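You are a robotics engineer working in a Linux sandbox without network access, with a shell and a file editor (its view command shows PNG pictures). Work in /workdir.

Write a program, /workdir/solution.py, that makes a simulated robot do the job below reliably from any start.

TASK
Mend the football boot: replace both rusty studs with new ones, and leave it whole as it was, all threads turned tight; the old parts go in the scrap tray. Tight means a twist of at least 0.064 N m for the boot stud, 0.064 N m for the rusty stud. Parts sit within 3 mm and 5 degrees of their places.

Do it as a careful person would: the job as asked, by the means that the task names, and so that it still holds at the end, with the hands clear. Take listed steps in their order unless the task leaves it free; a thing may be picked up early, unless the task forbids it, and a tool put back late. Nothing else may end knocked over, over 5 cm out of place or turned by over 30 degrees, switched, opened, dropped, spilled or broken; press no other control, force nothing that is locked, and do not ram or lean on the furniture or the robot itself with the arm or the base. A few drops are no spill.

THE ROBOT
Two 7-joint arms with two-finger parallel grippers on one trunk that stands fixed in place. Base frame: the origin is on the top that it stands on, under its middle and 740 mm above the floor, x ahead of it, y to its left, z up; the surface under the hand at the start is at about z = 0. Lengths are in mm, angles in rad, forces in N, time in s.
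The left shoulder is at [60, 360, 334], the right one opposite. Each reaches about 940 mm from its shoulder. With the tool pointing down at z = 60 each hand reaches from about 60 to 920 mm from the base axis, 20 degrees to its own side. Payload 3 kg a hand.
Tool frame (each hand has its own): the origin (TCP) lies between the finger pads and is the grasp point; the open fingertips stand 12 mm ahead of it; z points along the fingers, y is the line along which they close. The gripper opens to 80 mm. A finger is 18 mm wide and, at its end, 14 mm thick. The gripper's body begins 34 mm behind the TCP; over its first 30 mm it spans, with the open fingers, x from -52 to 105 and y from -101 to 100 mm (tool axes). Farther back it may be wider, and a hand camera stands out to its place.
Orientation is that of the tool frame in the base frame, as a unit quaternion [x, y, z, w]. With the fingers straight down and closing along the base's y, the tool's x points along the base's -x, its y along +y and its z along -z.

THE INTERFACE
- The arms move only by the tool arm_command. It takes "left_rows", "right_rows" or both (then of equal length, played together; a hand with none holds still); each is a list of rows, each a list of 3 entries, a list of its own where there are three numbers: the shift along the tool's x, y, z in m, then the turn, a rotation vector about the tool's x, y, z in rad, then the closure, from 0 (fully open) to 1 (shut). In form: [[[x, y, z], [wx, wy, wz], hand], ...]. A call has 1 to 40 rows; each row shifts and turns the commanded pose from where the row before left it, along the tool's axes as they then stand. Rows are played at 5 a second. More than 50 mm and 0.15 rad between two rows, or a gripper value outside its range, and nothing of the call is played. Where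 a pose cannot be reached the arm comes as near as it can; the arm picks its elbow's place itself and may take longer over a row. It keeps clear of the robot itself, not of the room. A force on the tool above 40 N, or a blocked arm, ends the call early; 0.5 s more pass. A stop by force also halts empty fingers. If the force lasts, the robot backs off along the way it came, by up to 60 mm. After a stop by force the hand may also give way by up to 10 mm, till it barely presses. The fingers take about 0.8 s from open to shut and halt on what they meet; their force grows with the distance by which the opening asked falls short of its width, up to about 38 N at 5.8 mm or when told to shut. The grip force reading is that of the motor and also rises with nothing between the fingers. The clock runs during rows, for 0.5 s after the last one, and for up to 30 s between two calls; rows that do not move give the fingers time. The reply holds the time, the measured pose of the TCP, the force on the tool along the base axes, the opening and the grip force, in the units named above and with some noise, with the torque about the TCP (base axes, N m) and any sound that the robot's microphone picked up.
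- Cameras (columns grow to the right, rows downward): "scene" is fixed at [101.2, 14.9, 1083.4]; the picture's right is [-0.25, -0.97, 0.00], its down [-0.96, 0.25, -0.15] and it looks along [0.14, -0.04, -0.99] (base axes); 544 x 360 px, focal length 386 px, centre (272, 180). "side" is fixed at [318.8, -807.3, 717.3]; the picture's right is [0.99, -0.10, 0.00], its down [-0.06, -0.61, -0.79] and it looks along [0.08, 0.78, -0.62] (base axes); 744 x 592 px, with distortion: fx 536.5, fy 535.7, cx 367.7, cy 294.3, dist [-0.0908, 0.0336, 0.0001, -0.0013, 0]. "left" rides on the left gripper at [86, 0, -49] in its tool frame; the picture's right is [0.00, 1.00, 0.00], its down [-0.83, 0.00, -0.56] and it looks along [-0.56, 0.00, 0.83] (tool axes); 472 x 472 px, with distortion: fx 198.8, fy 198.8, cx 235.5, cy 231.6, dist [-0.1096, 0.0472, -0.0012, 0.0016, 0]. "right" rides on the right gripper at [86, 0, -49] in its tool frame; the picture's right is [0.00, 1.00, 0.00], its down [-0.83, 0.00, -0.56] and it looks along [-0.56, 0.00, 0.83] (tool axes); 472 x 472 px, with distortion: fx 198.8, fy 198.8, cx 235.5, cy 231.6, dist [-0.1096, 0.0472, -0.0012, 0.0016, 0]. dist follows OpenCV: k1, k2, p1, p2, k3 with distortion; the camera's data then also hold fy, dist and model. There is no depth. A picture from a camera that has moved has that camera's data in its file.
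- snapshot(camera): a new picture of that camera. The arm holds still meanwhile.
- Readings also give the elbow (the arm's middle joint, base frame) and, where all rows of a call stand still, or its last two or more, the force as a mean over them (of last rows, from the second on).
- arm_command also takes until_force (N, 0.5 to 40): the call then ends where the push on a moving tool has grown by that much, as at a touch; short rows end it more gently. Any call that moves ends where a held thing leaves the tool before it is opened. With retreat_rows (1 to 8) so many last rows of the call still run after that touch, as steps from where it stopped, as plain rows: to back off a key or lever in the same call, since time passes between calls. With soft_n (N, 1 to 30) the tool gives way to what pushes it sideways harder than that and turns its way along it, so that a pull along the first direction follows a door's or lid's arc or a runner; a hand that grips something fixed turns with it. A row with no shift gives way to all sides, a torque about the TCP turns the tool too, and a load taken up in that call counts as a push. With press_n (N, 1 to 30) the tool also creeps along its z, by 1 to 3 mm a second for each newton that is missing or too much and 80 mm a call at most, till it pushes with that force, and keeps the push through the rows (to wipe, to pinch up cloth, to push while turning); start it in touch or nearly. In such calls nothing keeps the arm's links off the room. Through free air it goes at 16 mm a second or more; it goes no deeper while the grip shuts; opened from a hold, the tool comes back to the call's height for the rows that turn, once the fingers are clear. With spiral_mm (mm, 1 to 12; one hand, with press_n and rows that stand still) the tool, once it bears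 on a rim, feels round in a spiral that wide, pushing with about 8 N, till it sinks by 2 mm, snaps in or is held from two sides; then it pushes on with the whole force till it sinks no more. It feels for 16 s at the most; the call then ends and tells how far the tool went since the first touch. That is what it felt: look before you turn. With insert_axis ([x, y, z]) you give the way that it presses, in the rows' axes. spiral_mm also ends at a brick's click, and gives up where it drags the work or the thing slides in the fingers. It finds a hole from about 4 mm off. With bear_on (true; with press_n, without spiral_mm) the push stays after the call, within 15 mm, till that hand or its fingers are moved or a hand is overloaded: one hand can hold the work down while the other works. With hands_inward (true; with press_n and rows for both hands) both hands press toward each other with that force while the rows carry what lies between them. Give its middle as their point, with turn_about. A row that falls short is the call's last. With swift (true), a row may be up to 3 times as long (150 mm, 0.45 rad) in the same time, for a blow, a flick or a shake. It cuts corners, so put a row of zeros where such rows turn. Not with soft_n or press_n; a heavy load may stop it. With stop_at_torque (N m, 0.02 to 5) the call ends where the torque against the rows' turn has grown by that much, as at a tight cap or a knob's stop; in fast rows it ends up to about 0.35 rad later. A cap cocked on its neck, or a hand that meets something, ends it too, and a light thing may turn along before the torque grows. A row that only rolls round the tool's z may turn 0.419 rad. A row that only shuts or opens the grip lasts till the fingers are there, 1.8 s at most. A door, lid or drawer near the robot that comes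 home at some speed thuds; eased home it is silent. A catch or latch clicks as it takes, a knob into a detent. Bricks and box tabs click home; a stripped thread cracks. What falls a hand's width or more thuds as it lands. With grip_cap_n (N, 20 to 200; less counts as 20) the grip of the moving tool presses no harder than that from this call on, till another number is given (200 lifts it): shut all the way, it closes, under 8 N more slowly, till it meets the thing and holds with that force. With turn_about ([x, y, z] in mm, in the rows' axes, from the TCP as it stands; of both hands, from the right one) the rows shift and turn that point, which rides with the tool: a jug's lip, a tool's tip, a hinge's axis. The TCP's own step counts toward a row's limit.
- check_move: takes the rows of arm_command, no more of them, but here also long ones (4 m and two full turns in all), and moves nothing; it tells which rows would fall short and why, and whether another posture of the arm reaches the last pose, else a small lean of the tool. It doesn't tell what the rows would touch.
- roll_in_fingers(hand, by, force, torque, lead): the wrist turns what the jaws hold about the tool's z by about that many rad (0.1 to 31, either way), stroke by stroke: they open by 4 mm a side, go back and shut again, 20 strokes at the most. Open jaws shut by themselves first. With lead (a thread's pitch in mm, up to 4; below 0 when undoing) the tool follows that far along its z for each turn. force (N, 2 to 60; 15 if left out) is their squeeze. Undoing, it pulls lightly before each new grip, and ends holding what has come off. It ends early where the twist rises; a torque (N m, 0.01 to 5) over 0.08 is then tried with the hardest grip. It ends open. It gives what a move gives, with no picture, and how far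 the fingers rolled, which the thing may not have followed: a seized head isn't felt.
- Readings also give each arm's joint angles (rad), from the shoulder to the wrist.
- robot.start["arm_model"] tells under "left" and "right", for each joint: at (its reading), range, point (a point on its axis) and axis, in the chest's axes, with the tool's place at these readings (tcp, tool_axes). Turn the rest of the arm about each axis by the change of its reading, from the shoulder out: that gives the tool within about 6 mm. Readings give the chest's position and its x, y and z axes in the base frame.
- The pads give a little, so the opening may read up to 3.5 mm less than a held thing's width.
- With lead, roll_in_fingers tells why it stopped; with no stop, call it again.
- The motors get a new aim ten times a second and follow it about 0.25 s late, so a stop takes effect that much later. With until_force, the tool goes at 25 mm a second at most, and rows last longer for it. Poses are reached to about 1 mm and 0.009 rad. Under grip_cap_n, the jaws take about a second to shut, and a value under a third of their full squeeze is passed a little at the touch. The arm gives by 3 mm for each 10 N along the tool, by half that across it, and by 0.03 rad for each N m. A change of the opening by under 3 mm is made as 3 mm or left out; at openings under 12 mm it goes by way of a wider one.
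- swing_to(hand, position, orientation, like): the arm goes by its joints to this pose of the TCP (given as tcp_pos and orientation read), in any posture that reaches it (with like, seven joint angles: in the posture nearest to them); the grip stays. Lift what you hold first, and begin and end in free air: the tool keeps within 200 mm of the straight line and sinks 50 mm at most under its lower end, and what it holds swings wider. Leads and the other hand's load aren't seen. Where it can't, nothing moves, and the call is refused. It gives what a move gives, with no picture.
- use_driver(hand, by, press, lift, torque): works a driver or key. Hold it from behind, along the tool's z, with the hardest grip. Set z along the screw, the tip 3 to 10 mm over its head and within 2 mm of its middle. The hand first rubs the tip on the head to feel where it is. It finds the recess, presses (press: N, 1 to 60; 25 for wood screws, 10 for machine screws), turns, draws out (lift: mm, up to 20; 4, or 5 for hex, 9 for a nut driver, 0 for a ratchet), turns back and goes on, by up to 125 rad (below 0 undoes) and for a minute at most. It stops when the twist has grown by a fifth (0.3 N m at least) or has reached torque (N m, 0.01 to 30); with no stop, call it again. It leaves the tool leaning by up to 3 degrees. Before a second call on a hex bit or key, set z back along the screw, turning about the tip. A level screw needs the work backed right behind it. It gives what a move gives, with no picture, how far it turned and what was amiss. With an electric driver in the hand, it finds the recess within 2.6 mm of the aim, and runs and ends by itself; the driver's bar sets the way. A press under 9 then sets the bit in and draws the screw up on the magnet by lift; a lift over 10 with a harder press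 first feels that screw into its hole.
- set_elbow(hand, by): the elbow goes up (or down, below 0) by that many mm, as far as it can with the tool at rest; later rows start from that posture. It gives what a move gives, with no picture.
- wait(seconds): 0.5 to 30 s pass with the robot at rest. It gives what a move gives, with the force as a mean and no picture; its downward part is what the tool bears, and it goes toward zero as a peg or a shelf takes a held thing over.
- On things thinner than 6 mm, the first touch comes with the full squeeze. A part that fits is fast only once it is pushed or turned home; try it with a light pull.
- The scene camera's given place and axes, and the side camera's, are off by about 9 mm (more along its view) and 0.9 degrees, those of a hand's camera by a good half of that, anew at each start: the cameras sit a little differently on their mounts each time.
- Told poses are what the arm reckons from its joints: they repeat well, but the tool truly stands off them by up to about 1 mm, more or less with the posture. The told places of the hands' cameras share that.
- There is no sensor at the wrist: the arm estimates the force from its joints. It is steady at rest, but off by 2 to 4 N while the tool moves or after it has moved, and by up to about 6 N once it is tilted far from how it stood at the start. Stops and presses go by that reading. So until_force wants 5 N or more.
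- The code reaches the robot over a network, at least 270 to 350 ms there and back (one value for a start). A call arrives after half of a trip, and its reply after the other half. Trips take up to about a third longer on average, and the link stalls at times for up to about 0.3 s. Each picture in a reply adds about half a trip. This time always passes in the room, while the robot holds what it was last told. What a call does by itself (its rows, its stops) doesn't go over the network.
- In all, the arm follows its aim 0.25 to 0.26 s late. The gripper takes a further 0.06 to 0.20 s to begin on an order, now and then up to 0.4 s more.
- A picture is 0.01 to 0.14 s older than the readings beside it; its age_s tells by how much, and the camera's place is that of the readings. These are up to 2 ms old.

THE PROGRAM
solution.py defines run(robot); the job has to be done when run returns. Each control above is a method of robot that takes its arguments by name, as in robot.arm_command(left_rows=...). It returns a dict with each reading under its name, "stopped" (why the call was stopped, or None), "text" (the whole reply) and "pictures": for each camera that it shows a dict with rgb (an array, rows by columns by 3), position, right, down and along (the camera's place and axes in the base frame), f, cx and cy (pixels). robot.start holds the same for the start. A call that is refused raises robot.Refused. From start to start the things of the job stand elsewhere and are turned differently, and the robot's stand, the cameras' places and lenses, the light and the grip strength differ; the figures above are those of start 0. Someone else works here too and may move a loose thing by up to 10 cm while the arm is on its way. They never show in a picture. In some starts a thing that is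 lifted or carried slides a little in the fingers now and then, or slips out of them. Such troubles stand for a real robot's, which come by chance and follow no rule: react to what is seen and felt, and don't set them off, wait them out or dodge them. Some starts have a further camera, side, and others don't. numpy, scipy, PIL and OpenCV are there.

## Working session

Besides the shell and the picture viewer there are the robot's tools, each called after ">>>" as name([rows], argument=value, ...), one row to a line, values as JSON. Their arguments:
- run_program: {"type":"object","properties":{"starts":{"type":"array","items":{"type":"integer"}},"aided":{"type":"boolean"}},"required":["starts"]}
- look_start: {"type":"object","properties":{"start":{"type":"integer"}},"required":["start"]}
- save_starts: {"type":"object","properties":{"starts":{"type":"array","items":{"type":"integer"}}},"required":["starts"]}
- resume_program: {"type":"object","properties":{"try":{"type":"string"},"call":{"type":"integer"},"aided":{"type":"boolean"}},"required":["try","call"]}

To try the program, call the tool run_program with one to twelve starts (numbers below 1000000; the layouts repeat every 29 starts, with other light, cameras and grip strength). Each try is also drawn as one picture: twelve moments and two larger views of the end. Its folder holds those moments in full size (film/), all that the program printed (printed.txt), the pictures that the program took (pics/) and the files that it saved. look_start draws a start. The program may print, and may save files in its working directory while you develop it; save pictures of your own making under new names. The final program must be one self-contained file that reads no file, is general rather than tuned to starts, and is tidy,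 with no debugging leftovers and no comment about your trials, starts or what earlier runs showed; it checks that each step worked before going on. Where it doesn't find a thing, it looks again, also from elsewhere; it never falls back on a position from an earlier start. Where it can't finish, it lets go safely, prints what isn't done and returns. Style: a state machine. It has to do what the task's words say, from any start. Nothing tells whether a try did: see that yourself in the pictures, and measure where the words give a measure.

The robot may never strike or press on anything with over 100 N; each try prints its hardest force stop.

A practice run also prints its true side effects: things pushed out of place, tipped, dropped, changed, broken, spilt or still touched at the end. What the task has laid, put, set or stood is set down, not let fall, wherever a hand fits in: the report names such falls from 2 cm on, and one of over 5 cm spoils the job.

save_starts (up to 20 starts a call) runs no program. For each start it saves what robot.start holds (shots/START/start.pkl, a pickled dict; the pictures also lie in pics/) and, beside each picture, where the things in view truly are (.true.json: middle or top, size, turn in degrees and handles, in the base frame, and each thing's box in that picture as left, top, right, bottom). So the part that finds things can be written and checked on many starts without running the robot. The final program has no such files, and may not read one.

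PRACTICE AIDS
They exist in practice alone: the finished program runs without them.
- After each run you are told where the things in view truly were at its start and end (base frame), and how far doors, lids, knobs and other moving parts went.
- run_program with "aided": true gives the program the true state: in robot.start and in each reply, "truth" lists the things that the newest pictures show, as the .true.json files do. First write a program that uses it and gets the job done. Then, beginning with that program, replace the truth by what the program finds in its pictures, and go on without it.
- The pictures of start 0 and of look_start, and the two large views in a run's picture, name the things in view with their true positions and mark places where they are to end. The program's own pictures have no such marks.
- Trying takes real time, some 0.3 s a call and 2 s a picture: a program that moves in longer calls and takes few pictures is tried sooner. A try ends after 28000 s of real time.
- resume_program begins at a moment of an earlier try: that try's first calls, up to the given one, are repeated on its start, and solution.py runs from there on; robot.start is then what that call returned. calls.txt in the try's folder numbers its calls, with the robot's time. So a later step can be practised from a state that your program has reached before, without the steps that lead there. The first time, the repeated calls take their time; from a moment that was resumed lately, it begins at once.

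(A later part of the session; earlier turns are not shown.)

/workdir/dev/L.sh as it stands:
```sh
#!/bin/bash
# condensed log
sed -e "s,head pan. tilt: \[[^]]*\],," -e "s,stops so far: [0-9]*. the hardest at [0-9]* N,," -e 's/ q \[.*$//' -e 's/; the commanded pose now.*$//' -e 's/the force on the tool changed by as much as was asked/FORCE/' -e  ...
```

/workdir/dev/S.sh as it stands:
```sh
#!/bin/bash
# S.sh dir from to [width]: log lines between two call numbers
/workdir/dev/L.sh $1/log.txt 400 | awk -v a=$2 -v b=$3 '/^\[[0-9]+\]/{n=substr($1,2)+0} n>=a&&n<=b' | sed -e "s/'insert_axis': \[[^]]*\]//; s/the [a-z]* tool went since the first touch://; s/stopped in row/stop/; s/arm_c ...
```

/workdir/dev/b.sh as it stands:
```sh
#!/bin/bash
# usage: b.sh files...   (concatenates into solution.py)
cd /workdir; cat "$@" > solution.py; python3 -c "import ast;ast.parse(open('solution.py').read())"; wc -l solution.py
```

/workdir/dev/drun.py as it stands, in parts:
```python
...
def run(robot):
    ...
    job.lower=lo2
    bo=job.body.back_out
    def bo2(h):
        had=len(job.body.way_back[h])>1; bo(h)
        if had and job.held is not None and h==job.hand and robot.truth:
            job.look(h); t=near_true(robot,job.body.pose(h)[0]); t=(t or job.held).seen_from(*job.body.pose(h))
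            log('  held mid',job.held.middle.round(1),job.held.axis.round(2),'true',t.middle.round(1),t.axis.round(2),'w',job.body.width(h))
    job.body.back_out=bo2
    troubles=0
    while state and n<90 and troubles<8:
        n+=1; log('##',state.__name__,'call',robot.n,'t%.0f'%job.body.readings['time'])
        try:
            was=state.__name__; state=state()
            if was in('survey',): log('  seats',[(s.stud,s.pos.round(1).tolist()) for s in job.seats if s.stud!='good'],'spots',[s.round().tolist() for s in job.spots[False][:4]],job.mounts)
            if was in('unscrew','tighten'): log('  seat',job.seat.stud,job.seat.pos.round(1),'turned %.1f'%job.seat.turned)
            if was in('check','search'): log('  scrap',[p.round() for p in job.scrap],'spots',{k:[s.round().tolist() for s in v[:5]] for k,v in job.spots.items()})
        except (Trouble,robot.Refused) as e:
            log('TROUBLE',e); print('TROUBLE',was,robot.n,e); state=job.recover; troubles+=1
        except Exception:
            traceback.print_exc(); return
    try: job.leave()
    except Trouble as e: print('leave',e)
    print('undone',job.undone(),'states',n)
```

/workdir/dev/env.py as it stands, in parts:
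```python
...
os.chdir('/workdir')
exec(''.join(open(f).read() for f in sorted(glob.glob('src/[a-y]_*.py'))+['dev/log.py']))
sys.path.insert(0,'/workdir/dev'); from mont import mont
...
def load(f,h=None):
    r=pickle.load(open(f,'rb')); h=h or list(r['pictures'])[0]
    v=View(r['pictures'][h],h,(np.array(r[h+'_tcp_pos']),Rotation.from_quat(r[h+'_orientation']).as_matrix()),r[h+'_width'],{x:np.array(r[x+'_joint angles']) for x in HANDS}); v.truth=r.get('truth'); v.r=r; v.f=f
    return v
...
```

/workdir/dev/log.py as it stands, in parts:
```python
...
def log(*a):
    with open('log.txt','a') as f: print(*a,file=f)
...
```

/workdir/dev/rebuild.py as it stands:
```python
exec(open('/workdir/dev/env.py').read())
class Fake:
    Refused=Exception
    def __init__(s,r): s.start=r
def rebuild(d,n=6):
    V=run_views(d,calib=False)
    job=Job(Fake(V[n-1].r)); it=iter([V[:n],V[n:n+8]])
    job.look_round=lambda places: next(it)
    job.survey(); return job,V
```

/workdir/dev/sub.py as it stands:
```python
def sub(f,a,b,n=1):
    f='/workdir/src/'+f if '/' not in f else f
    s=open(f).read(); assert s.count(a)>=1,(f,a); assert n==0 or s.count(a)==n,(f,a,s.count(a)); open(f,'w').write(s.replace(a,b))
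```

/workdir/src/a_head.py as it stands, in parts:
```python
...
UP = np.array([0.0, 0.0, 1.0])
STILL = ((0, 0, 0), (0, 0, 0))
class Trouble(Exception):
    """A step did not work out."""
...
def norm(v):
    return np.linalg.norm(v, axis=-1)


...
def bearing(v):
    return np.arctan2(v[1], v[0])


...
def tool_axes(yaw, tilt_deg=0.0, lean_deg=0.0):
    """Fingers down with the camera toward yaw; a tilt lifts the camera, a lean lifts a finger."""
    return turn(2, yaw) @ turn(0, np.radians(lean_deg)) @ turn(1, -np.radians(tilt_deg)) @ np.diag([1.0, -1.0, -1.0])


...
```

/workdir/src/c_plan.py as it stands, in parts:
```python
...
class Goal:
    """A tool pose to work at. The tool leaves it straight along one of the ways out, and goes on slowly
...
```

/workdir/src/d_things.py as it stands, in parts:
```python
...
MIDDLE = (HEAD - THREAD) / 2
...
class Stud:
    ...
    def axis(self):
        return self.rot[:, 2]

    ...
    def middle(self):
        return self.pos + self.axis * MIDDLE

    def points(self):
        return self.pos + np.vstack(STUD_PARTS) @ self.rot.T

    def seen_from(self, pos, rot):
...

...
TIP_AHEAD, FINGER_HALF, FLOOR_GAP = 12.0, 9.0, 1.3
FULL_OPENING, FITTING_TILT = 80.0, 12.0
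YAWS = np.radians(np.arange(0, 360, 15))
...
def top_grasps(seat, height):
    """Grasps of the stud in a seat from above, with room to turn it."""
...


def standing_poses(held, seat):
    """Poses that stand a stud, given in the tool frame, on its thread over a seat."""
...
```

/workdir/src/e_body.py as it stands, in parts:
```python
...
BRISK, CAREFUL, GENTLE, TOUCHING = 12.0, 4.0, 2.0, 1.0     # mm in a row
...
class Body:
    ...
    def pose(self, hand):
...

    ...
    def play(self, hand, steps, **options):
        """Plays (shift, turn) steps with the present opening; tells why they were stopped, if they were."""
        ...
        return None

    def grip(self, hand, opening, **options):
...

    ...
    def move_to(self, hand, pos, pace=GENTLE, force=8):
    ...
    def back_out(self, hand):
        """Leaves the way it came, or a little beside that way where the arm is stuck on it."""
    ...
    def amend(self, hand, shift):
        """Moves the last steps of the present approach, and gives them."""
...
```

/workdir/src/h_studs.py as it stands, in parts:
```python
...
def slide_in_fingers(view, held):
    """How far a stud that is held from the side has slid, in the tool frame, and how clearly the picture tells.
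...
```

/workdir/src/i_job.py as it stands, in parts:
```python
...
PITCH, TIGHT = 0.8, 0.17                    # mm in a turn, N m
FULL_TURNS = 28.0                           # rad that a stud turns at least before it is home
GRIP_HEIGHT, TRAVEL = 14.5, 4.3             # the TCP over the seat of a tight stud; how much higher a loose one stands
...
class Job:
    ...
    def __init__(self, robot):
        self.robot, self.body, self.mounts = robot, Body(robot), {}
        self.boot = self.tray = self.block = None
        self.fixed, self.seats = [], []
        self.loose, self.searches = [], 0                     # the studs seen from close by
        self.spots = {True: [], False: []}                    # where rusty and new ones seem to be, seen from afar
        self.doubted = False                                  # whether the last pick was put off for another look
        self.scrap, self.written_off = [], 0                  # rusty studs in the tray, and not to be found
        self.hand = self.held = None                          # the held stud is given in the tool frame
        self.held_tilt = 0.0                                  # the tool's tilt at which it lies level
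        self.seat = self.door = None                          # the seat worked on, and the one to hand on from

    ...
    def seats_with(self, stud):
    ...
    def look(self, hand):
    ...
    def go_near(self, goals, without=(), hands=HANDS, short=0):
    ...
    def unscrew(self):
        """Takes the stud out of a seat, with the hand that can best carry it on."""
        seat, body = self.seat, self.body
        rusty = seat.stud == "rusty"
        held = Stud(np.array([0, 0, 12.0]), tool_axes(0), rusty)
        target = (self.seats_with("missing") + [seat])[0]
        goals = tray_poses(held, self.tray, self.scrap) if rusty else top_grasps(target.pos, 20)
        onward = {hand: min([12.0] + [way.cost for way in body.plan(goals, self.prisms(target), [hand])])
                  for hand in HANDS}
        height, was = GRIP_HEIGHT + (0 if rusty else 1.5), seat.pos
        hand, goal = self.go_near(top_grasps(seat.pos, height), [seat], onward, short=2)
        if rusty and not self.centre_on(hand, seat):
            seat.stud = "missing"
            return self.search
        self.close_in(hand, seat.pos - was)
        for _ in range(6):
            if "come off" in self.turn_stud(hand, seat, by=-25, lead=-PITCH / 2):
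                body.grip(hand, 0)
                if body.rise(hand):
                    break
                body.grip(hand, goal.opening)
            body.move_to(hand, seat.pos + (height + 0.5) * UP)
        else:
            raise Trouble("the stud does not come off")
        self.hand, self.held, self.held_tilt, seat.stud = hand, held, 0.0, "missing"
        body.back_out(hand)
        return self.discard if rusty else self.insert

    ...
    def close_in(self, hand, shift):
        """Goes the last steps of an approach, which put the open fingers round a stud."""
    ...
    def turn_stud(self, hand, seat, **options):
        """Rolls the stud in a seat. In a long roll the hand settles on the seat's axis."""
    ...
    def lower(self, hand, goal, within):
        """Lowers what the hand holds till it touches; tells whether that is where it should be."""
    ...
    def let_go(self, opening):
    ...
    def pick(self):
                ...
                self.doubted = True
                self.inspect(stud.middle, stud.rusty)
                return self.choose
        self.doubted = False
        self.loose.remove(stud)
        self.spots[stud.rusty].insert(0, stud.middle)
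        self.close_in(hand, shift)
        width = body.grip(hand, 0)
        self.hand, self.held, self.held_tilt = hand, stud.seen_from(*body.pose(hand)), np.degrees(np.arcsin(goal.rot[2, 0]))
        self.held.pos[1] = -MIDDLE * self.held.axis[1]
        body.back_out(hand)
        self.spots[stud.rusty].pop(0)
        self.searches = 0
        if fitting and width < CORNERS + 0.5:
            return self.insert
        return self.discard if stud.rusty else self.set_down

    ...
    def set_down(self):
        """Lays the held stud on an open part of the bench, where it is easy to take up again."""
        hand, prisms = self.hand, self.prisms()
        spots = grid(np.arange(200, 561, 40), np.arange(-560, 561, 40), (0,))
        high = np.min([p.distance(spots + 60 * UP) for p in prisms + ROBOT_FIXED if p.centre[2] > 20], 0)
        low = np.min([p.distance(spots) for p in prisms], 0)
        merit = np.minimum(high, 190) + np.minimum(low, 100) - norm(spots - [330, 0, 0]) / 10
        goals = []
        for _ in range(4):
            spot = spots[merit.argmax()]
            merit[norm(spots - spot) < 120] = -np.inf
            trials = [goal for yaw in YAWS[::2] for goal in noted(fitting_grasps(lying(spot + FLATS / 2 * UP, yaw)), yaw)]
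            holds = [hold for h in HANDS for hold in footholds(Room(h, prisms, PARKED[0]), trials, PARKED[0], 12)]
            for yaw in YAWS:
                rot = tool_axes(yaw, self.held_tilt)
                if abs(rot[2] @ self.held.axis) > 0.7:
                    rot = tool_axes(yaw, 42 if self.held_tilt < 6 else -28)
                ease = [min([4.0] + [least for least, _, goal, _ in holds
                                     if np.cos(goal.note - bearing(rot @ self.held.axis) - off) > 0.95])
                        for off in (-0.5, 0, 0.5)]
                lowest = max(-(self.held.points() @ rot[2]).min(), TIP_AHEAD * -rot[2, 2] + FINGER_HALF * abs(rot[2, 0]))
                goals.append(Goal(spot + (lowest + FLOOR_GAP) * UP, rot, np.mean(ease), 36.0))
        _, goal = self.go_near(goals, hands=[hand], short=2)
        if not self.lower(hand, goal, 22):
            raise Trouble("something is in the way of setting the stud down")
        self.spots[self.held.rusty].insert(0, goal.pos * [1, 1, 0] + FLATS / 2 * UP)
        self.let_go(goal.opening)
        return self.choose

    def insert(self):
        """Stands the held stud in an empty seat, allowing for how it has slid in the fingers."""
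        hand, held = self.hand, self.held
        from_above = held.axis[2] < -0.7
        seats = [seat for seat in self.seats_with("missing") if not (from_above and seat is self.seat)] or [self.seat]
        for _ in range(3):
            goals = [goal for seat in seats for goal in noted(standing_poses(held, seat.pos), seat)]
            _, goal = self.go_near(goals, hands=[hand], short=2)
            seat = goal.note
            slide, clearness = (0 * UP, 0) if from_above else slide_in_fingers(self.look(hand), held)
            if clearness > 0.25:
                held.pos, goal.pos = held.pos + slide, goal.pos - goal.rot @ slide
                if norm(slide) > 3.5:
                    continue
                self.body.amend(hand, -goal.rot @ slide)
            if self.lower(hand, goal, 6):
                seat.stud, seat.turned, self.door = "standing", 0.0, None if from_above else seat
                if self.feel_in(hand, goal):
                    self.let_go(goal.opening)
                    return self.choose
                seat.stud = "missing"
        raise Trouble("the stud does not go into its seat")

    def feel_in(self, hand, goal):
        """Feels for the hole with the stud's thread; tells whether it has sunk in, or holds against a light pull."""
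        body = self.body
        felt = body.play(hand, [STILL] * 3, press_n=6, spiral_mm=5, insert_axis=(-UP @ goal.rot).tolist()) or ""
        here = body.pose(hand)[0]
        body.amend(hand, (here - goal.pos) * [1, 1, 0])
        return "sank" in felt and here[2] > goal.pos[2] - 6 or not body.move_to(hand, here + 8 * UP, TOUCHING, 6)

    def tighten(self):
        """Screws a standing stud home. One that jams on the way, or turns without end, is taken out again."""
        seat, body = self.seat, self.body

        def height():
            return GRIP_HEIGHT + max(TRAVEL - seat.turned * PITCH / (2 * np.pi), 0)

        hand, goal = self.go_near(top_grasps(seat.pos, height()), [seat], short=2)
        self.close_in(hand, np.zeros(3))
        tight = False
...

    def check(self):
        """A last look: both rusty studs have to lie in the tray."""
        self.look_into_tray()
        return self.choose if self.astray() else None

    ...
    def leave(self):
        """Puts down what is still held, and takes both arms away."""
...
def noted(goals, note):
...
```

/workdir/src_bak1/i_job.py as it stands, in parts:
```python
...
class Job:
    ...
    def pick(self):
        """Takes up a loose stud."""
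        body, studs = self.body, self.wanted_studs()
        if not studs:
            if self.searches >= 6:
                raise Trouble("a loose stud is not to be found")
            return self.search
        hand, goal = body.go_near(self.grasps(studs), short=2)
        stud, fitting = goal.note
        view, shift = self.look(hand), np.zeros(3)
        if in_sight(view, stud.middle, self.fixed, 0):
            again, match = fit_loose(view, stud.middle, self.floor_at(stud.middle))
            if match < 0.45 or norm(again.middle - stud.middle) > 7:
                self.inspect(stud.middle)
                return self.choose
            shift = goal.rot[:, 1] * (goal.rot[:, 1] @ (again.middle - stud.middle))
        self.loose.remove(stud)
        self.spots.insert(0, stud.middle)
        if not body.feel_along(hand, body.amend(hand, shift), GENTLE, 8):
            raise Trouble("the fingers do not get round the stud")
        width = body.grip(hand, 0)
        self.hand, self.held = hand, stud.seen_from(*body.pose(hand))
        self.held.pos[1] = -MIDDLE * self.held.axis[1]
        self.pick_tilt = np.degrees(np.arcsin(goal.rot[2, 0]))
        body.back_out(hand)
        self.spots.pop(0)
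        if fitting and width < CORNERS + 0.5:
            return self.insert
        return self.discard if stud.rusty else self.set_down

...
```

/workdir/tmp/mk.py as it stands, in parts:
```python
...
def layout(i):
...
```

```bash
cd /workdir && export OMP_NUM_THREADS=1 && sed -n '266,269p' runs/036_start79/calls.txt | cut -c1-120; python3 - <<'E'
exec(open('/workdir/dev/sub.py').read())
J='i_job.py'
s=open('src/'+J).read()
a=s.index('    def insert(self'); b=s.index('    def check(self')
s=s[:a]+'''    def insert(self):
        """Stands the held stud in an empty seat. One that has slid far in the fingers needs a new aim."""
        hand, held = self.hand, self.held
        from_above = held.axis[2] < -0.7
        seats = [seat for seat in self.seats_with("missing") if not (from_above and seat is self.seat)] or [self.seat]
        for _ in range(3):
            goals = [goal for seat in seats for goal in noted(standing_poses(held, seat.pos), seat)]
            _, goal = self.go_near(goals, hands=[hand], short=2)
            slide, clearness = (0 * UP, 0) if from_above else slide_in_fingers(self.look(hand), held)
            if clearness > 0.25 and norm(slide) > 4.5:
                held.pos = held.pos + 0.9 * slide
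                continue
            seat = goal.note
            seat.stud, seat.turned, self.door = "standing", 0.0, None if from_above else seat
            if self.lower(hand, goal, 6) and self.feel_in(hand, goal):
                self.let_go(goal.opening)
                return self.choose
            seat.stud = "missing"
        raise Trouble("the stud does not go into its seat")

    def feel_in(self, hand, goal):
        """Feels for the hole with the stud's thread; tells whether it has sunk in, or holds against a light pull.
        One that sinks far has gone over the seat's edge."""
        body = self.body
        touched = body.pose(hand)[0]
        felt = body.play(hand, [STILL] * 3, press_n=6, spiral_mm=5, insert_axis=(-UP @ goal.rot).tolist()) or ""
        here = body.pose(hand)[0]
        body.amend(hand, (here - goal.pos) * [1, 1, 0])
        return "sank" in felt and here[2] > touched[2] - 4 or not body.move_to(hand, here + 8 * UP, TOUCHING, 6)

    def tighten(self):
        """Screws a standing stud home, till two rolls in a row end at the torque.
        One that jams on the way, or turns without end, is taken out again."""
        seat, body = self.seat, self.body

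        def height():
            return GRIP_HEIGHT + max(TRAVEL - seat.turned * PITCH / (2 * np.pi), 0)

        hand, goal = self.go_near(top_grasps(seat.pos, height()), [seat], short=2)
        self.close_in(hand, np.zeros(3))
        firm = 0
        while firm < 2 and seat.turned < 3 * FULL_TURNS:
            before = seat.turned
            stopped = self.turn_stud(hand, seat, by=25, lead=PITCH, torque=TIGHT)
            firm = firm + 1 if "torque" in stopped else 0
            if not firm and seat.turned - before < 1:
                raise Trouble(f"the stud cannot be turned: {stopped}")
            body.grip(hand, goal.opening)
            body.move_to(hand, seat.pos + height() * UP)
        body.back_out(hand)
        if firm < 2 or seat.turned < FULL_TURNS:
            return self.unscrew
        seat.stud = "good"
        return self.choose

'''+s[b:]
a=s.index('            for yaw in YAWS:\n                rot = tool_axes(yaw, self.held_tilt)'); b=s.index('        _, goal = self.go_near(goals, hands=[hand], short=2)\n        if not self.lower(hand, goal, 22)')
s=s[:a]+'''            for yaw, tilt in product(YAWS, (-28, -FITTING_TILT, 0, 15, 30, 42)):
                rot = tool_axes(yaw, tilt)
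                ease = [min([4.0] + [least for least, _, goal, _ in holds
                                     if np.cos(goal.note - bearing(rot @ self.held.axis) - off) > 0.95])
                        for off in (-0.5, 0, 0.5)]
                lowest = max(-(self.held.points() @ rot[2]).min(), TIP_AHEAD * -rot[2, 2] + FINGER_HALF * abs(rot[2, 0]))
                cost = np.mean(ease) + 5 * abs(rot[2] @ self.held.axis) + abs(tilt) / 100
                goals.append(Goal(spot + (lowest + FLOOR_GAP) * UP, rot, cost, 36.0))
'''+s[b:]
s=s.replace('''        self.held_tilt = 0.0                                  # the tool's tilt at which it lies level
''','')
s=s.replace('self.hand, self.held, self.held_tilt, seat.stud = hand, held, 0.0, "missing"','self.hand, self.held, seat.stud = hand, held, "missing"')
s=s.replace('self.hand, self.held, self.held_tilt = hand, stud.seen_from(*body.pose(hand)), np.degrees(np.arcsin(goal.rot[2, 0]))','self.hand, self.held = hand, stud.seen_from(*body.pose(hand))')
assert 'held_tilt' not in s
open('src/'+J,'w').write(s)
# dev: job state
s=open('dev/log.py').read()
s+='''
import io,base64
class _P(pickle.Pickler):
    def persistent_id(s,o): return o.__name__ if isinstance(o,type) and o.__name__ in ('Place','Stud','Seat','Prism') else None
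class _U(pickle.Unpickler):
    def persistent_load(s,n): return globals()[n]
def dump_job(job,state):
    f=io.BytesIO(); _P(f).dump(({k:v for k,v in job.__dict__.items() if k not in('robot','body') and not callable(v)},{k:getattr(job.body,k) for k in('opening','way_back','rolled')},state)); return f.getvalue()
def load_job(job,data):
    a,b,state=_U(io.BytesIO(data)).load(); job.__dict__.update(a); job.body.__dict__.update(b); return getattr(job,state)
RESUME=None; STATES=90
'''
open('dev/log.py','w').write(s)
sub('dev/drun.py','''    troubles=0
    while state and n<90 and troubles<8:
''','''    troubles=0
    if RESUME: state=load_job(job,base64.b64decode(RESUME))
    while state and n<STATES and troubles<8:
        if state.__name__!='choose': open('j%03d.pkl'%robot.n,'wb').write(dump_job(job,state.__name__))
''')
sub('dev/drun.py','''    try: job.leave()''','''    if n==STATES<90: return
    try: job.leave()''')
open('dev/res.sh','w').write('''#!/bin/bash
# res.sh jobfile states : dev build that resumes from a saved job state
cd /workdir; echo "RESUME='$(base64 -w0 $1)'; STATES=${2:-90}" > tmp/resume.py
dev/b.sh src/[a-y]_*.py dev/log.py tmp/resume.py dev/drun.py
''')
E
chmod +x dev/res.sh; cat > tmp/mk2.py <<'E'
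exec(open('/workdir/dev/rebuild.py').read())
job,V=rebuild('runs/036_start79')
for s in job.seats:
    if s.stud=='rusty': s.stud='good' if s.pos[1]>-150 else 'missing'
    if s.stud=='missing': s.pos=np.array([275.7,-273.8,143.2]); job.seat=s
job.scrap=[np.array([244.,84,0]),np.array([249.,40,0])]; job.spots={True:[],False:[]}
ax=np.array([.978,0,-.208]); job.held=Stud(np.array([-2.4,0,7.2])-MIDDLE*ax,np.column_stack([[0,1,0],np.cross(ax,[0,1,0]),ax])); job.hand='right'
job.body.opening={'right':0,'left':30.3}
open('tmp/j.pkl','wb').write(dump_job(job,'insert'))
E
python3 tmp/mk2.py && dev/res.sh tmp/j.pkl 3
```

```text
266 1466.6 s arm_command
267 1466.9 s snapshot
268 1468.5 s swing_to
269 1470.7 s swing_to
1804 solution.py
```

>>> resume_program(try="runs/036_start79", call=267, aided=true)

```text
start 79: the program ran to its end; ended at 1712 s after 36 calls; force stops 0; side effects: none; picture: runs/037_start79/film.png
truly, at the start (base frame, mm): boot stud middle [266.0, -92.0, 150.0], turned -90.0 degrees; boot stud middle [225.0, -484.0, 8.0], turned 138.0 degrees; boot stud middle [276.0, -218.0, 150.0], turned -90.0 degrees; boot stud middle [215.0, -218.0, 150.0], turned -90.0 degrees; boot stud middle [154.0, -189.0, 8.0], turned 165.0 degrees; boot stud middle [216.0, -274.0, 150.0], turned -90.0 degrees; rusty stud middle [226.0, -92.0, 150.0], turned -90.0 degrees; rusty stud middle [276.0, -274.0, 150.0], turned -90.0 degrees; scrap top [245.0, 68.0, 4.0], turned -78.0 degrees; leaflet middle [702.0, -319.0, 133.0], turned -85.0 degrees
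truly, at the end (base frame, mm): boot stud middle [266.0, -92.0, 150.0], turned -90.0 degrees; boot stud middle [226.0, -92.0, 150.0], turned 45.0 degrees; boot stud middle [276.0, -218.0, 150.0], turned -90.0 degrees; boot stud middle [215.0, -218.0, 150.0], turned -90.0 degrees; boot stud middle [276.0, -274.0, 150.0], turned 160.0 degrees; boot stud middle [216.0, -274.0, 150.0], turned -90.0 degrees; rusty stud middle [244.0, 84.0, 12.0], turned -9.0 degrees; rusty stud middle [249.0, 40.0, 17.0], turned -90.0 degrees; scrap top [245.0, 68.0, 4.0], turned -78.0 degrees; scrap tray middle [245.0, 68.0, 14.0], turned -78.0 degrees; leaflet middle [702.0, -319.0, 133.0], turned -85.0 degrees
```

```bash
cd /workdir && dev/S.sh runs/037_start79 0 40 200 | sed 's/stops so far: 1//' | cut -c1-190
```

```text
## insert call 0 t1467
[1] t1468 swing l   -> [551.5, 317.5, 595.7] w 30.3 F [-1.0, 0.3, -1.5] dq 0.06 
[2] t1471 swing r   -> [507.4, -134.6, 283.3] w 16.8 F [-1.5, 1.7, 0.7] dq 0.01 
[3] t1474 swing r   -> [282.3, -272.4, 207.4] w 16.8 F [-1.1, 1.3, 2.8] dq 0.02 
[5] t1476 r 7 u10 -> [282.1, -272.1, 184.2] w 16.8 F [-1.1, 0.1, 2.7]  
  near r #0/3 c1.6 [ 282. -272.  160.] y-165 t78 o27 n5
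[6] snap right
[7] snap right
  before lowering: held mid [-2.4  0.   7.2] [ 0.98  0.   -0.21] true [-3.1  0.4  5.9] [ 0.96  0.25 -0.08] w 16.8
[8] t1479 r 7 u8 -> [281.5, -271.7, 170.8] w 16.8 F [-1.7, 0.7, 2.3]  
[9] t1483 r 20 u6 -> [281.5, -271.8, 160.1] w 16.8 F [-1.4, 0.5, 2.3]   stop 15: FORCE
[10] t1485 r 9 u6 -> [281.5, -271.8, 160.1] w 16.8 F [-1.2, 0.6, 2.1]   stop 3: FORCE
[11] t1492 r 3 {'press_n': 6, 'spiral_mm': 5, } -> [282.2, -272.1, 157.9] w 15.1 F [-1.5, -0.8, 3.0]   [0.4, -0.3, -2.3]  stop 3: it sank and bears again, or is held from two sides; the
[12] t1493 r 1  -> [282.2, -272.1, 157.9] w 27.0 F [-1.8, -0.4, 2.8]  
[13] t1497 r 16 u15 -> [282.3, -272.2, 207.1] w 27.0 F [-2.6, 1.3, 1.3]  
## choose call 13 t1497
## tighten call 13 t1497
[14] t1500 swing r   -> [470.5, -289.6, 357.6] w 27.0 F [0.0, 1.2, 0.2] dq 0.08 
[15] t1501 swing r   -> [527.7, -359.9, 640.2] w 27.0 F [-0.5, 0.0, 0.4] dq 0.01 
[16] t1502 l 1  -> [551.4, 317.5, 595.6] w 26.4 F [-0.9, 1.5, -1.4]  
[17] t1505 swing l   -> [565.0, 11.4, 439.8] w 26.4 F [0.5, 0.3, 0.0] dq 0.01 
[18] t1507 swing l   -> [275.3, -273.4, 209.7] w 26.4 F [0.0, 0.7, 0.6] dq 0.02 
[20] t1510 l 7 u10 -> [276.5, -274.1, 186.3] w 26.4 F [-0.8, 1.1, 0.5]  
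  near l #0/3 c0.8 [ 276. -274.  162.] y0 t0 o26 n5
[21] t1514 l 15 u8 -> [275.9, -273.5, 162.1] w 26.4 F [-1.0, -0.4, 0.6]  
[22] t1575 roll_ l  {'by': 25, 'lead': 0.8, 'torque': 0.17} -> [275.8, -274.4, 159.9] w 27.4 F [-0.7, 0.9, -0.8]   fingers rolled: 17.628 strokes: 7
[23] t1576 l 1  -> [275.8, -274.5, 159.9] w 27.4 F [-0.8, 0.9, -0.9]  
[24] t1577 l 1 u8 -> [275.8, -274.4, 159.9] w 27.4 F [-0.8, 0.8, -0.8]  
[25] t1646 roll_ l  {'by': 25, 'lead': 0.8, 'torque': 0.17} -> [276.0, -273.9, 157.0] w 25.3 F [-0.4, -0.2, -0.7]   fingers rolled: 18.85 strokes: 7
[26] t1647 l 1  -> [276.0, -273.9, 157.0] w 25.3 F [-0.5, -0.2, -0.7]  
[27] t1648 l 1 u8 -> [276.3, -273.7, 157.9] w 25.3 F [-0.1, -0.5, -1.3]  
[28] t1670 roll_ l  {'by': 25, 'lead': 0.8, 'torque': 0.17} -> [276.3, -274.2, 157.6] w 25.3 F [-1.3, 0.8, 0.0]   fingers rolled: 0.489 strokes: 2 stopped: the twist at the wrist rose t
[29] t1671 l 1  -> [276.3, -274.2, 157.6] w 25.3 F [-1.4, 0.8, 0.1]  
[30] t1672 l 1 u8 -> [276.3, -274.2, 157.6] w 25.3 F [-1.3, 0.8, 0.0]  
[31] t1702 roll_ l  {'by': 25, 'lead': 0.8, 'torque': 0.17} -> [276.0, -274.0, 158.3] w 24.8 F [-1.6, 2.3, 0.3]   fingers rolled: 1.065 strokes: 5 stopped: the twist at the wrist rose t
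[32] t1702 l 1  -> [276.0, -274.0, 158.3] w 24.8 F [-1.5, 2.5, 0.3]  
[33] t1704 l 1 u8 -> [275.8, -274.1, 157.2] w 24.8 F [-1.6, 2.3, 0.6]  
[34] t1708 l 15 u12 -> [276.1, -274.3, 186.3] w 24.8 F [0.0, 0.7, -1.3]  
[35] t1709 l 5  -> [275.7, -274.2, 185.9] w 24.8 F [-1.3, 0.4, -0.3]  
[36] t1712 l 8 u15 -> [276.1, -273.7, 210.2] w 24.8 F [-0.8, 0.9, -1.5]  
  seat good [ 275.9 -274.2  143.2] turned 38.0
```

```bash
cd /workdir && export OMP_NUM_THREADS=1 && python3 - <<'E'
exec(open('/workdir/dev/env.py').read())
for i in (3,12,16,2,21,6,9):
    boot,tray,leaf,studs,walls=layout(i)
    print(i,'boot',boot.pos.round(),round(np.degrees(boot.yaw)),'tray',tray.pos.round(),[(s.middle.round(),s.axis.round(2),((s.middle-boot.pos)@boot.axes).round()) for s in studs])
E
ls shots | tr '\n' ' '; ls shots/3/pics shots/32/pics 2>/dev/null
```

```text
3 boot [ 246. -100.    0.] 90 tray [278. 187.   0.] [(array([ 186., -232.,    8.]), array([ 0.91, -0.41,  0.  ]), array([-132.,   60.,    8.])), (array([ 367., -163.,    8.]), array([-0.79, -0.62,  0.  ]), array([ -63., -121.,    8.]))]
12 boot [ 246. -100.    0.] 90 tray [287. 218.   0.] [(array([ 308., -210.,    8.]), array([-0.63,  0.78,  0.  ]), array([-110.,  -62.,    8.])), (array([ 164., -155.,    8.]), array([-0.97,  0.26,  0.  ]), array([-55.,  82.,   8.]))]
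16 boot [254.   0.   0.] -90 tray [ 349. -210.    0.] [(array([215., 144.,   8.]), array([-0.93,  0.37,  0.  ]), array([-144.,  -39.,    8.])), (array([282., 166.,   8.]), array([-1.  , -0.07,  0.  ]), array([-166.,   28.,    8.]))]
2 boot [246. 200.   0.] 90 tray [368. 431.   0.] [(array([149., 166.,   8.]), array([-0.05,  1.  ,  0.  ]), array([-34.,  97.,   8.])), (array([165., 123.,   8.]), array([ 0.72, -0.69,  0.  ]), array([-77.,  81.,   8.]))]
21 boot [ 246. -200.    0.] 90 tray [245.  68.   0.] [(array([ 225., -484.,    8.]), array([0.67, 0.74, 0.  ]), array([-284.,   21.,    8.])), (array([ 154., -189.,    8.]), array([0.26, 0.97, 0.  ]), array([11., 92.,  8.]))]
6 boot [196.   0.   0.] 90 tray [350. 258.   0.] [(array([247.,  81.,  20.]), array([ 0.8, -0.6,  0. ]), array([ 81., -51.,  20.])), (array([ 364., -266.,    8.]), array([0.48, 0.87, 0.  ]), array([-266., -168.,    8.]))]
9 boot [246.   0.   0.] 90 tray [211. 280.   0.] [(array([159., -42.,   8.]), array([0.19, 0.98, 0.  ]), array([-42.,  87.,   8.])), (array([ 303., -192.,    8.]), array([0.83, 0.56, 0.  ]), array([-192.,  -57.,    8.]))]
0 1 10 11 12 13 14 15 16 17 18 19 2 20 21 22 23 24 25 26 27 28 3 4 5 6 7 8 9 shots/3/pics:
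000_left.json
000_left.png
000_left.true.json
000_right.json
000_right.png
000_right.true.json
000_scene.json
000_scene.png
000_scene.true.json
000_side.json
000_side.png
000_side.true.json
```

```bash
cd /workdir && ls && wc -l src/*.py && cat dev/b.sh && ls runs | tail -20
```

```text
dev
pics
runs
shots
solution.py
src
src_bak1
src_bak2
src_bak3
start0
tmp
   66 src/a_head.py
  229 src/b_arm.py
  174 src/c_plan.py
  209 src/d_things.py
  188 src/e_body.py
  121 src/f_view.py
   97 src/g_find.py
  151 src/h_studs.py
  460 src/i_job.py
   19 src/z_run.py
 1714 total
#!/bin/bash
# usage: b.sh files...   (concatenates into solution.py)
cd /workdir; cat "$@" > solution.py; python3 -c "import ast;ast.parse(open('solution.py').read())"; wc -l solution.py
035_start63
035_start64
035_start67
035_start70
035_start71
035_start74
035_start77
035_start79
035_start83
036_start59
036_start60
036_start62
036_start63
036_start64
036_start67
036_start70
036_start71
036_start74
036_start79
037_start79
```

```bash
cd /workdir && cat src/a_head.py src/b_arm.py
```

```text
"""Mend a football boot: the rusty studs go into the scrap tray, new ones are screwed in.

Lengths are in mm, angles in rad unless a name says degrees, all in the base frame.
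A pose is a pair (position, 3 x 3 matrix whose columns are the axes).
"""
from dataclasses import dataclass, field
from itertools import product

import cv2
import numpy as np
from scipy import ndimage, optimize
from scipy.sparse import csgraph
from scipy.spatial.transform import Rotation

HANDS = ("right", "left")
UP = np.array([0.0, 0.0, 1.0])
STILL = ((0, 0, 0), (0, 0, 0))


class Trouble(Exception):
    """A step did not work out."""


class NoWay(Trouble):
    """No hand can get to a place."""


# ---------------------------------------------------------------- geometry

def norm(v):
    return np.linalg.norm(v, axis=-1)


def unit(v):
    v = np.asarray(v, float)
    return v / norm(v)[..., None]


def heading(angle):
    return np.array([np.cos(angle), np.sin(angle), 0.0])


def bearing(v):
    return np.arctan2(v[1], v[0])


def turn(axis, angle):
    """Rotation matrices about the x (0), y (1) or z (2) axis."""
    i, j = (axis + 1) % 3, (axis + 2) % 3
    m = np.zeros(np.shape(angle) + (3, 3))
    m[..., axis, axis] = 1
    m[..., i, i] = m[..., j, j] = np.cos(angle)
    m[..., j, i] = np.sin(angle)
    m[..., i, j] = -np.sin(angle)
    return m


def tool_axes(yaw, tilt_deg=0.0, lean_deg=0.0):
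    """Fingers down with the camera toward yaw; a tilt lifts the camera, a lean lifts a finger."""
    return turn(2, yaw) @ turn(0, np.radians(lean_deg)) @ turn(1, -np.radians(tilt_deg)) @ np.diag([1.0, -1.0, -1.0])


def grid(*ranges):
    return np.array(list(product(*ranges)), float)


# ---------------------------------------------------------------- the arms
# The left arm is the mirror image of the right one, with the same joint readings.

MIRROR = {"right": np.array([1.0, 1.0, 1.0]), "left": np.array([1.0, -1.0, 1.0])}
SHOULDER = np.array([60.0, -360.0, 334.0])
TO_ELBOW, TO_WRIST, TO_TCP = np.array([[82.5, 0, 316], [-82.5, 0, 384], [-88, 0, 207]])
JOINT_LOW = np.array([-2.862, -1.727, -2.862, 0.105, -2.862, -0.575, -3.647])
JOINT_HIGH = np.array([2.862, 1.727, 2.862, 3.036, 2.862, 3.124, 2.076])
# Resting postures, high over the bench; they differ in where the bulges of the shoulder point.
PARKED = np.array([(a, -0.3, -a, 1.65, 0.0, 1.6, -0.78) for a in (0.0, -0.75, 0.75, 1.5)]
                  + [(0.0, -0.5, 0.0, 1.75, 0.0, 1.9, -0.78)])

# Balls that cover the links: link, centre in the link's frame, radius.
LINK_BALLS = np.array([
    (0, 0, -80, 0, 58), (0, 0, -30, 0, 60), (0, 0, -10, -60, 60), (0, 0, 0, -110, 60), (0, 0, 0, -170, 58),
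    (1, 0, 30, 0, 60), (1, 0, 80, 0, 58), (1, 0, 20, 60, 62), (1, 0, 0, 115, 62), (1, 0, 0, 170, 60),
    (2, 0, 0, 216, 60), (2, 25, 15, 265, 58), (2, 80, 65, 316, 56), (2, 80, 20, 316, 56),
    (3, 0, -20, 0, 56), (3, 0, -65, 0, 56), (3, -55, -15, 50, 58), (3, -80, 0, 100, 60),
    (4, 0, 0, -225, 60), (4, 0, 45, -180, 52), (4, 0, 75, -140, 38), (4, 0, 85, -100, 38),
    (4, 0, 90, -55, 42), (4, 0, 80, 0, 52), (4, 0, 50, 0, 55),
    (5, 0, 0, 0, 56), (5, -45, 0, -5, 55), (5, -88, 0, -35, 50), (5, -88, 0, 12, 48)], float)
COLUMN, FOREARM, MOVING, OUTER = slice(0, 10), slice(16, 22), slice(7, None), slice(10, None)


def other_hand(hand):
    return HANDS[1 - HANDS.index(hand)]


def link_frames(q):
    """Origins and axes of the right arm's seven links; the last one is the tool."""
    q = np.asarray(q, float)
    pos, rot = np.broadcast_to(SHOULDER, q.shape[:-1] + (3,)), np.eye(3)
    origins, axes = [], []
    for j, step in enumerate((None, None, None, TO_ELBOW, TO_WRIST, None, TO_TCP)):
        if step is not None:
            pos = pos + rot @ step
        rot = rot @ turn(1 if j % 2 else 2, q[..., j])
        origins.append(pos)
        axes.append(rot)
    return np.stack(origins, -2), np.stack(axes, -3)


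def mirrored(hand, pos, rot):
    m = MIRROR[hand]
    return pos * m, rot * m[:, None] * m


def tool_pose(hand, q):
    origins, axes = link_frames(q)
    return mirrored(hand, origins[..., 6, :], axes[..., 6, :, :])


def link_balls(hand, q):
    origins, axes = link_frames(q)
    link = LINK_BALLS[:, 0].astype(int)
    centres = origins[..., link, :] + np.einsum("...nij,nj->...ni", axes[..., link, :, :], LINK_BALLS[:, 1:4])
    return centres * MIRROR[hand]


def postures(hand, pos, rot, count=48):
    """All joint angles that give this tool pose, for a range of angles of the last joint."""
    pos, rot = mirrored(hand, pos, rot)
    q7 = np.linspace(JOINT_LOW[6], JOINT_HIGH[6], count)
    rot6 = rot @ turn(2, -q7)
    span = pos - rot6 @ TO_TCP - SHOULDER
    a, b = norm(TO_ELBOW), norm(TO_WRIST)
    found = []
    with np.errstate(invalid="ignore"):
        q4 = np.arccos((norm(span) ** 2 - a * a - b * b) / (2 * a * b)) + np.arccos(TO_ELBOW @ TO_WRIST / (a * b))
        span4 = turn(1, -q4) @ TO_ELBOW + TO_WRIST
        span6 = np.einsum("nji,nj->ni", rot6, span)
        for wrist, shoulder in product((1, -1), repeat=2):
            q6 = np.arctan2(-span6[:, 0], span6[:, 2]) + wrist * np.arccos(span4[:, 2] / norm(span6[:, ::2]))
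            span5 = np.einsum("nij,nj->ni", turn(1, q6), span6) * np.sign(span4[:, :1])
            q5 = np.arctan2(-span5[:, 1], span5[:, 0])
            rot3 = rot6 @ turn(1, -q6) @ turn(2, -q5) @ turn(1, -q4)
            q1 = np.arctan2(shoulder * rot3[:, 1, 2], shoulder * rot3[:, 0, 2])
            q2 = shoulder * np.arccos(np.clip(rot3[:, 2, 2], -1, 1))
            q3 = np.arctan2(shoulder * rot3[:, 2, 1], -shoulder * rot3[:, 2, 0])
            found.append(np.stack([q1, q2, q3, q4, q5, (q6 + 1.5) % (2 * np.pi) - 1.5, q7], -1))
    q = np.concatenate(found)
    return q[joint_room(q) > 0]


def joint_room(q):
    return np.minimum(q - JOINT_LOW, JOINT_HIGH - q).min(-1)


def follow(hand, q, pos, rot):
    """The postures that the postures q pass into when the tool moves to a pose near by, and the miss."""
    pos, rot = mirrored(hand, pos, rot)
    for _ in range(4):
        origins, axes = link_frames(q)
        hinge = np.stack([axes[:, j, :, 1 if j % 2 else 2] for j in range(7)], 1)
        jacobian = np.concatenate([np.cross(hinge, origins[:, 6:] - origins), 300 * hinge], 2)
        twist = Rotation.from_matrix(rot @ axes[:, 6].transpose(0, 2, 1)).as_rotvec()
        miss = np.concatenate([pos - origins[:, 6], 300 * twist], 1)
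        normal = jacobian.transpose(0, 2, 1) @ jacobian + 25 * np.eye(6)
        q = q + (jacobian @ np.linalg.solve(normal, miss[..., None]))[..., 0]
    return q, norm(miss)


def balls(points, radius):
    return np.column_stack([points, np.full(len(points), float(radius))])


# Balls (x, y, z, radius) that cover the shut fingers and the rest of the hand, in the tool frame.
FINGER_BALLS = np.vstack([
    balls(grid((-8, 0, 8), (-13, -7, -1, 1, 7, 13), (11, 2, -6)), 1),
    *[balls(grid((-4, 4), (-y, y), (z,)), 7) for y, z in ((11, -12), (16, -21), (20, -30))]])
HAND_BALLS = np.vstack([
    balls(grid((-10, 10), np.linspace(-90, 90, 11), (-46,)), 12),
    balls(grid((-13, 13), np.linspace(-88, 88, 9), (-68, -97)), 16),
    balls(grid((-46,), (-13, 0, 13), (-52, -65, -78)), 6.5),
    balls(np.array([(x, y, z) for y in (-9, 9) for x, z in ((82, -65), (94, -55), (106, -69), (93, -79))]), 5),
    [(93, 0, -67, 14), (65, 0, -80, 8), (45, 0, -88, 8), (0, 0, -130, 46), (0, 0, -165, 46),
     (0, -62, -138, 32), (0, 70, -118, 12), (0, 96, -112, 14)]])


# ---------------------------------------------------------------- obstacles

@dataclass
class Prism:
    """A box whose edges along its own z axis are rounded."""
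    centre: np.ndarray
    half: tuple
    radius: float = 0.0
    axes: np.ndarray = field(default_factory=lambda: np.eye(3))

    def distance(self, points):
        d = np.abs((points - self.centre) @ self.axes) - self.half
        x, y, z = d[..., 0] + self.radius, d[..., 1] + self.radius, d[..., 2]
        side = np.hypot(np.maximum(x, 0), np.maximum(y, 0)) + np.minimum(np.maximum(x, y), 0) - self.radius
        return np.hypot(np.maximum(side, 0), np.maximum(z, 0)) + np.minimum(np.maximum(side, z), 0)


def prism(xs, ys, zs, radius=0.0, at=(0, 0, 0), axes=np.eye(3)):
    """The prism between these limits, in a frame with origin at and these axes."""
    limits = np.array([xs, ys, zs], float)
    return Prism(at + axes @ limits.mean(1), tuple(np.diff(limits)[:, 0] / 2), radius, axes)


def post(at, radius, top):
    return prism((-radius, radius), (-radius, radius), (0, top), radius, at=np.array([at[0], at[1], 0]))


ROBOT_FIXED = [
    post((0, 0), 50, 48), post((0, 0), 38, 95), prism((-100, 64), (-21, 21), (95, 101), 4),
    prism((-21, 21), (-20, 20), (0, 1000), 15, at=np.array([-10, 0, 104]), axes=turn(1, -0.18)),
    *[part for y in (-360, 360) for part in (
        prism((-75, 128), (y - 68, y + 68), (0, 70), 60), prism((-75, 120), (y - 60, y + 60), (0, 145), 58),
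        prism((-95, 135), (y - 97, y + 97), (0, 22), 45))]]
# The robot by itself keeps well away from the feet of its arms.
KEPT_CLEAR = ROBOT_FIXED + [post(SHOULDER * MIRROR[hand], *size) for hand in HANDS for size in ((97, 135), (84, 165))]


class Room:
    """What one arm has to keep clear of: the bench, prisms, the other arm and itself."""
    NEEDED = {"fingers": 1.0, "hand": 3.0, "arm": 14.0, "robot": 11.0}

    def __init__(self, hand, prisms, other_q):
        self.hand, self.prisms, self.other_q = hand, prisms, other_q
        other = other_hand(hand)
        pos, rot = tool_pose(other, other_q)
        tool = np.array([(0, y, -60, 55) for y in (-60, 0, 60)] + [(0, y, 0, 35) for y in (-35, 35)]
                        + [(85, 0, -67, 30), (0, 0, -140, 70)], float)
        self.other = np.vstack([np.column_stack([link_balls(other, other_q), LINK_BALLS[:, 4]]),
                                np.column_stack([pos + tool[:, :3] @ rot.T, tool[:, 3]])])

    @staticmethod
    def _gap(prisms, centres, radii, far=60.0):
        middle = centres.mean(-2)
        extent = (norm(centres - middle[:, None]) + radii).max(-1)
        gap = np.full(len(centres), far)
        for p in prisms:
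            near = p.distance(middle) - extent < far
            if near.any():
                gap[near] = np.minimum(gap[near], (p.distance(centres[near]) - radii).min(-1))
        return gap

    @staticmethod
    def _ball_gap(centres, radii, others, other_radii):
        square = ((centres ** 2).sum(-1)[..., None] + (others ** 2).sum(-1)[..., None, :]
                  - 2 * centres @ others.swapaxes(-1, -2))
        return (np.sqrt(np.maximum(square, 0)) - radii[:, None] - other_radii).min((-1, -2))

    def _placed(self, shape, pos, rot, opening=0.0):
        spread = np.reshape(opening, (-1, 1, 1)) / 2 * np.sign(shape[:, :3]) * [0, 1, 0]
        return pos[:, None] + ((shape[:, :3] + spread) * MIRROR[self.hand]) @ rot.swapaxes(-1, -2), shape[:, 3]

    def _part_room(self, part, centres, radii):
        robot = np.minimum(self._gap(KEPT_CLEAR, centres, radii),
                           self._ball_gap(centres, radii, self.other[:, :3], self.other[:, 3]))
        return np.minimum(self._gap(self.prisms, centres, radii) - self.NEEDED[part], robot - self.NEEDED["robot"])

    def tool_room(self, pos, rot, opening):
        """Clearance beyond what is needed, for many tool poses. The bench top counts only where it is too near."""
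        room = np.full(len(pos), np.inf)
        for part, shape, spread in (("fingers", FINGER_BALLS, opening), ("hand", HAND_BALLS, 0.0)):
            centres, radii = self._placed(shape, pos, rot, spread)
            above = (centres[..., 2] - radii).min(-1) - self.NEEDED[part]
            room = np.minimum.reduce([room, np.where(above < 0, above, np.inf), self._part_room(part, centres, radii)])
        return room

    def goal_room(self, goals, roll=0.0):
        pos, rot, opening = (np.array([getattr(goal, name) for goal in goals]) for name in ("pos", "rot", "opening"))
        return np.concatenate([self.tool_room(pos[some], rot[some] @ turn(2, roll), opening[some])
                               for some in np.array_split(np.arange(len(goals)), len(goals) // 200 + 1)])

    def arm_room(self, q):
        """Clearance of the links beyond what is needed, for many postures."""
        links, radii = link_balls(self.hand, q), LINK_BALLS[:, 4]
        hand, hand_radii = self._placed(HAND_BALLS, *tool_pose(self.hand, q))
        own = np.minimum.reduce([
            self._ball_gap(hand, hand_radii, links[:, COLUMN], radii[COLUMN]),
            self._ball_gap(links[:, -8:], radii[-8:], links[:, COLUMN], radii[COLUMN]),
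            self._ball_gap(hand[:, :-5], hand_radii[:-5], links[:, FOREARM], radii[FOREARM])])
        above = (links[:, MOVING, 2] - radii[MOVING]).min(-1) - self.NEEDED["arm"]
        return np.minimum.reduce([own - self.NEEDED["robot"], above,
                                  self._part_room("arm", links[:, MOVING], radii[MOVING])])

    def air(self, q, opening):
        """How freely these postures may be passed through at speed."""
        pos, rot = tool_pose(self.hand, q)
        hand, radii = self._placed(np.vstack([FINGER_BALLS, HAND_BALLS]), pos, rot)
        above = (hand[..., 2] - radii).min(-1) - 15
        return np.minimum.reduce([self.tool_room(pos, rot, opening), above, self.arm_room(q) + 12])
```

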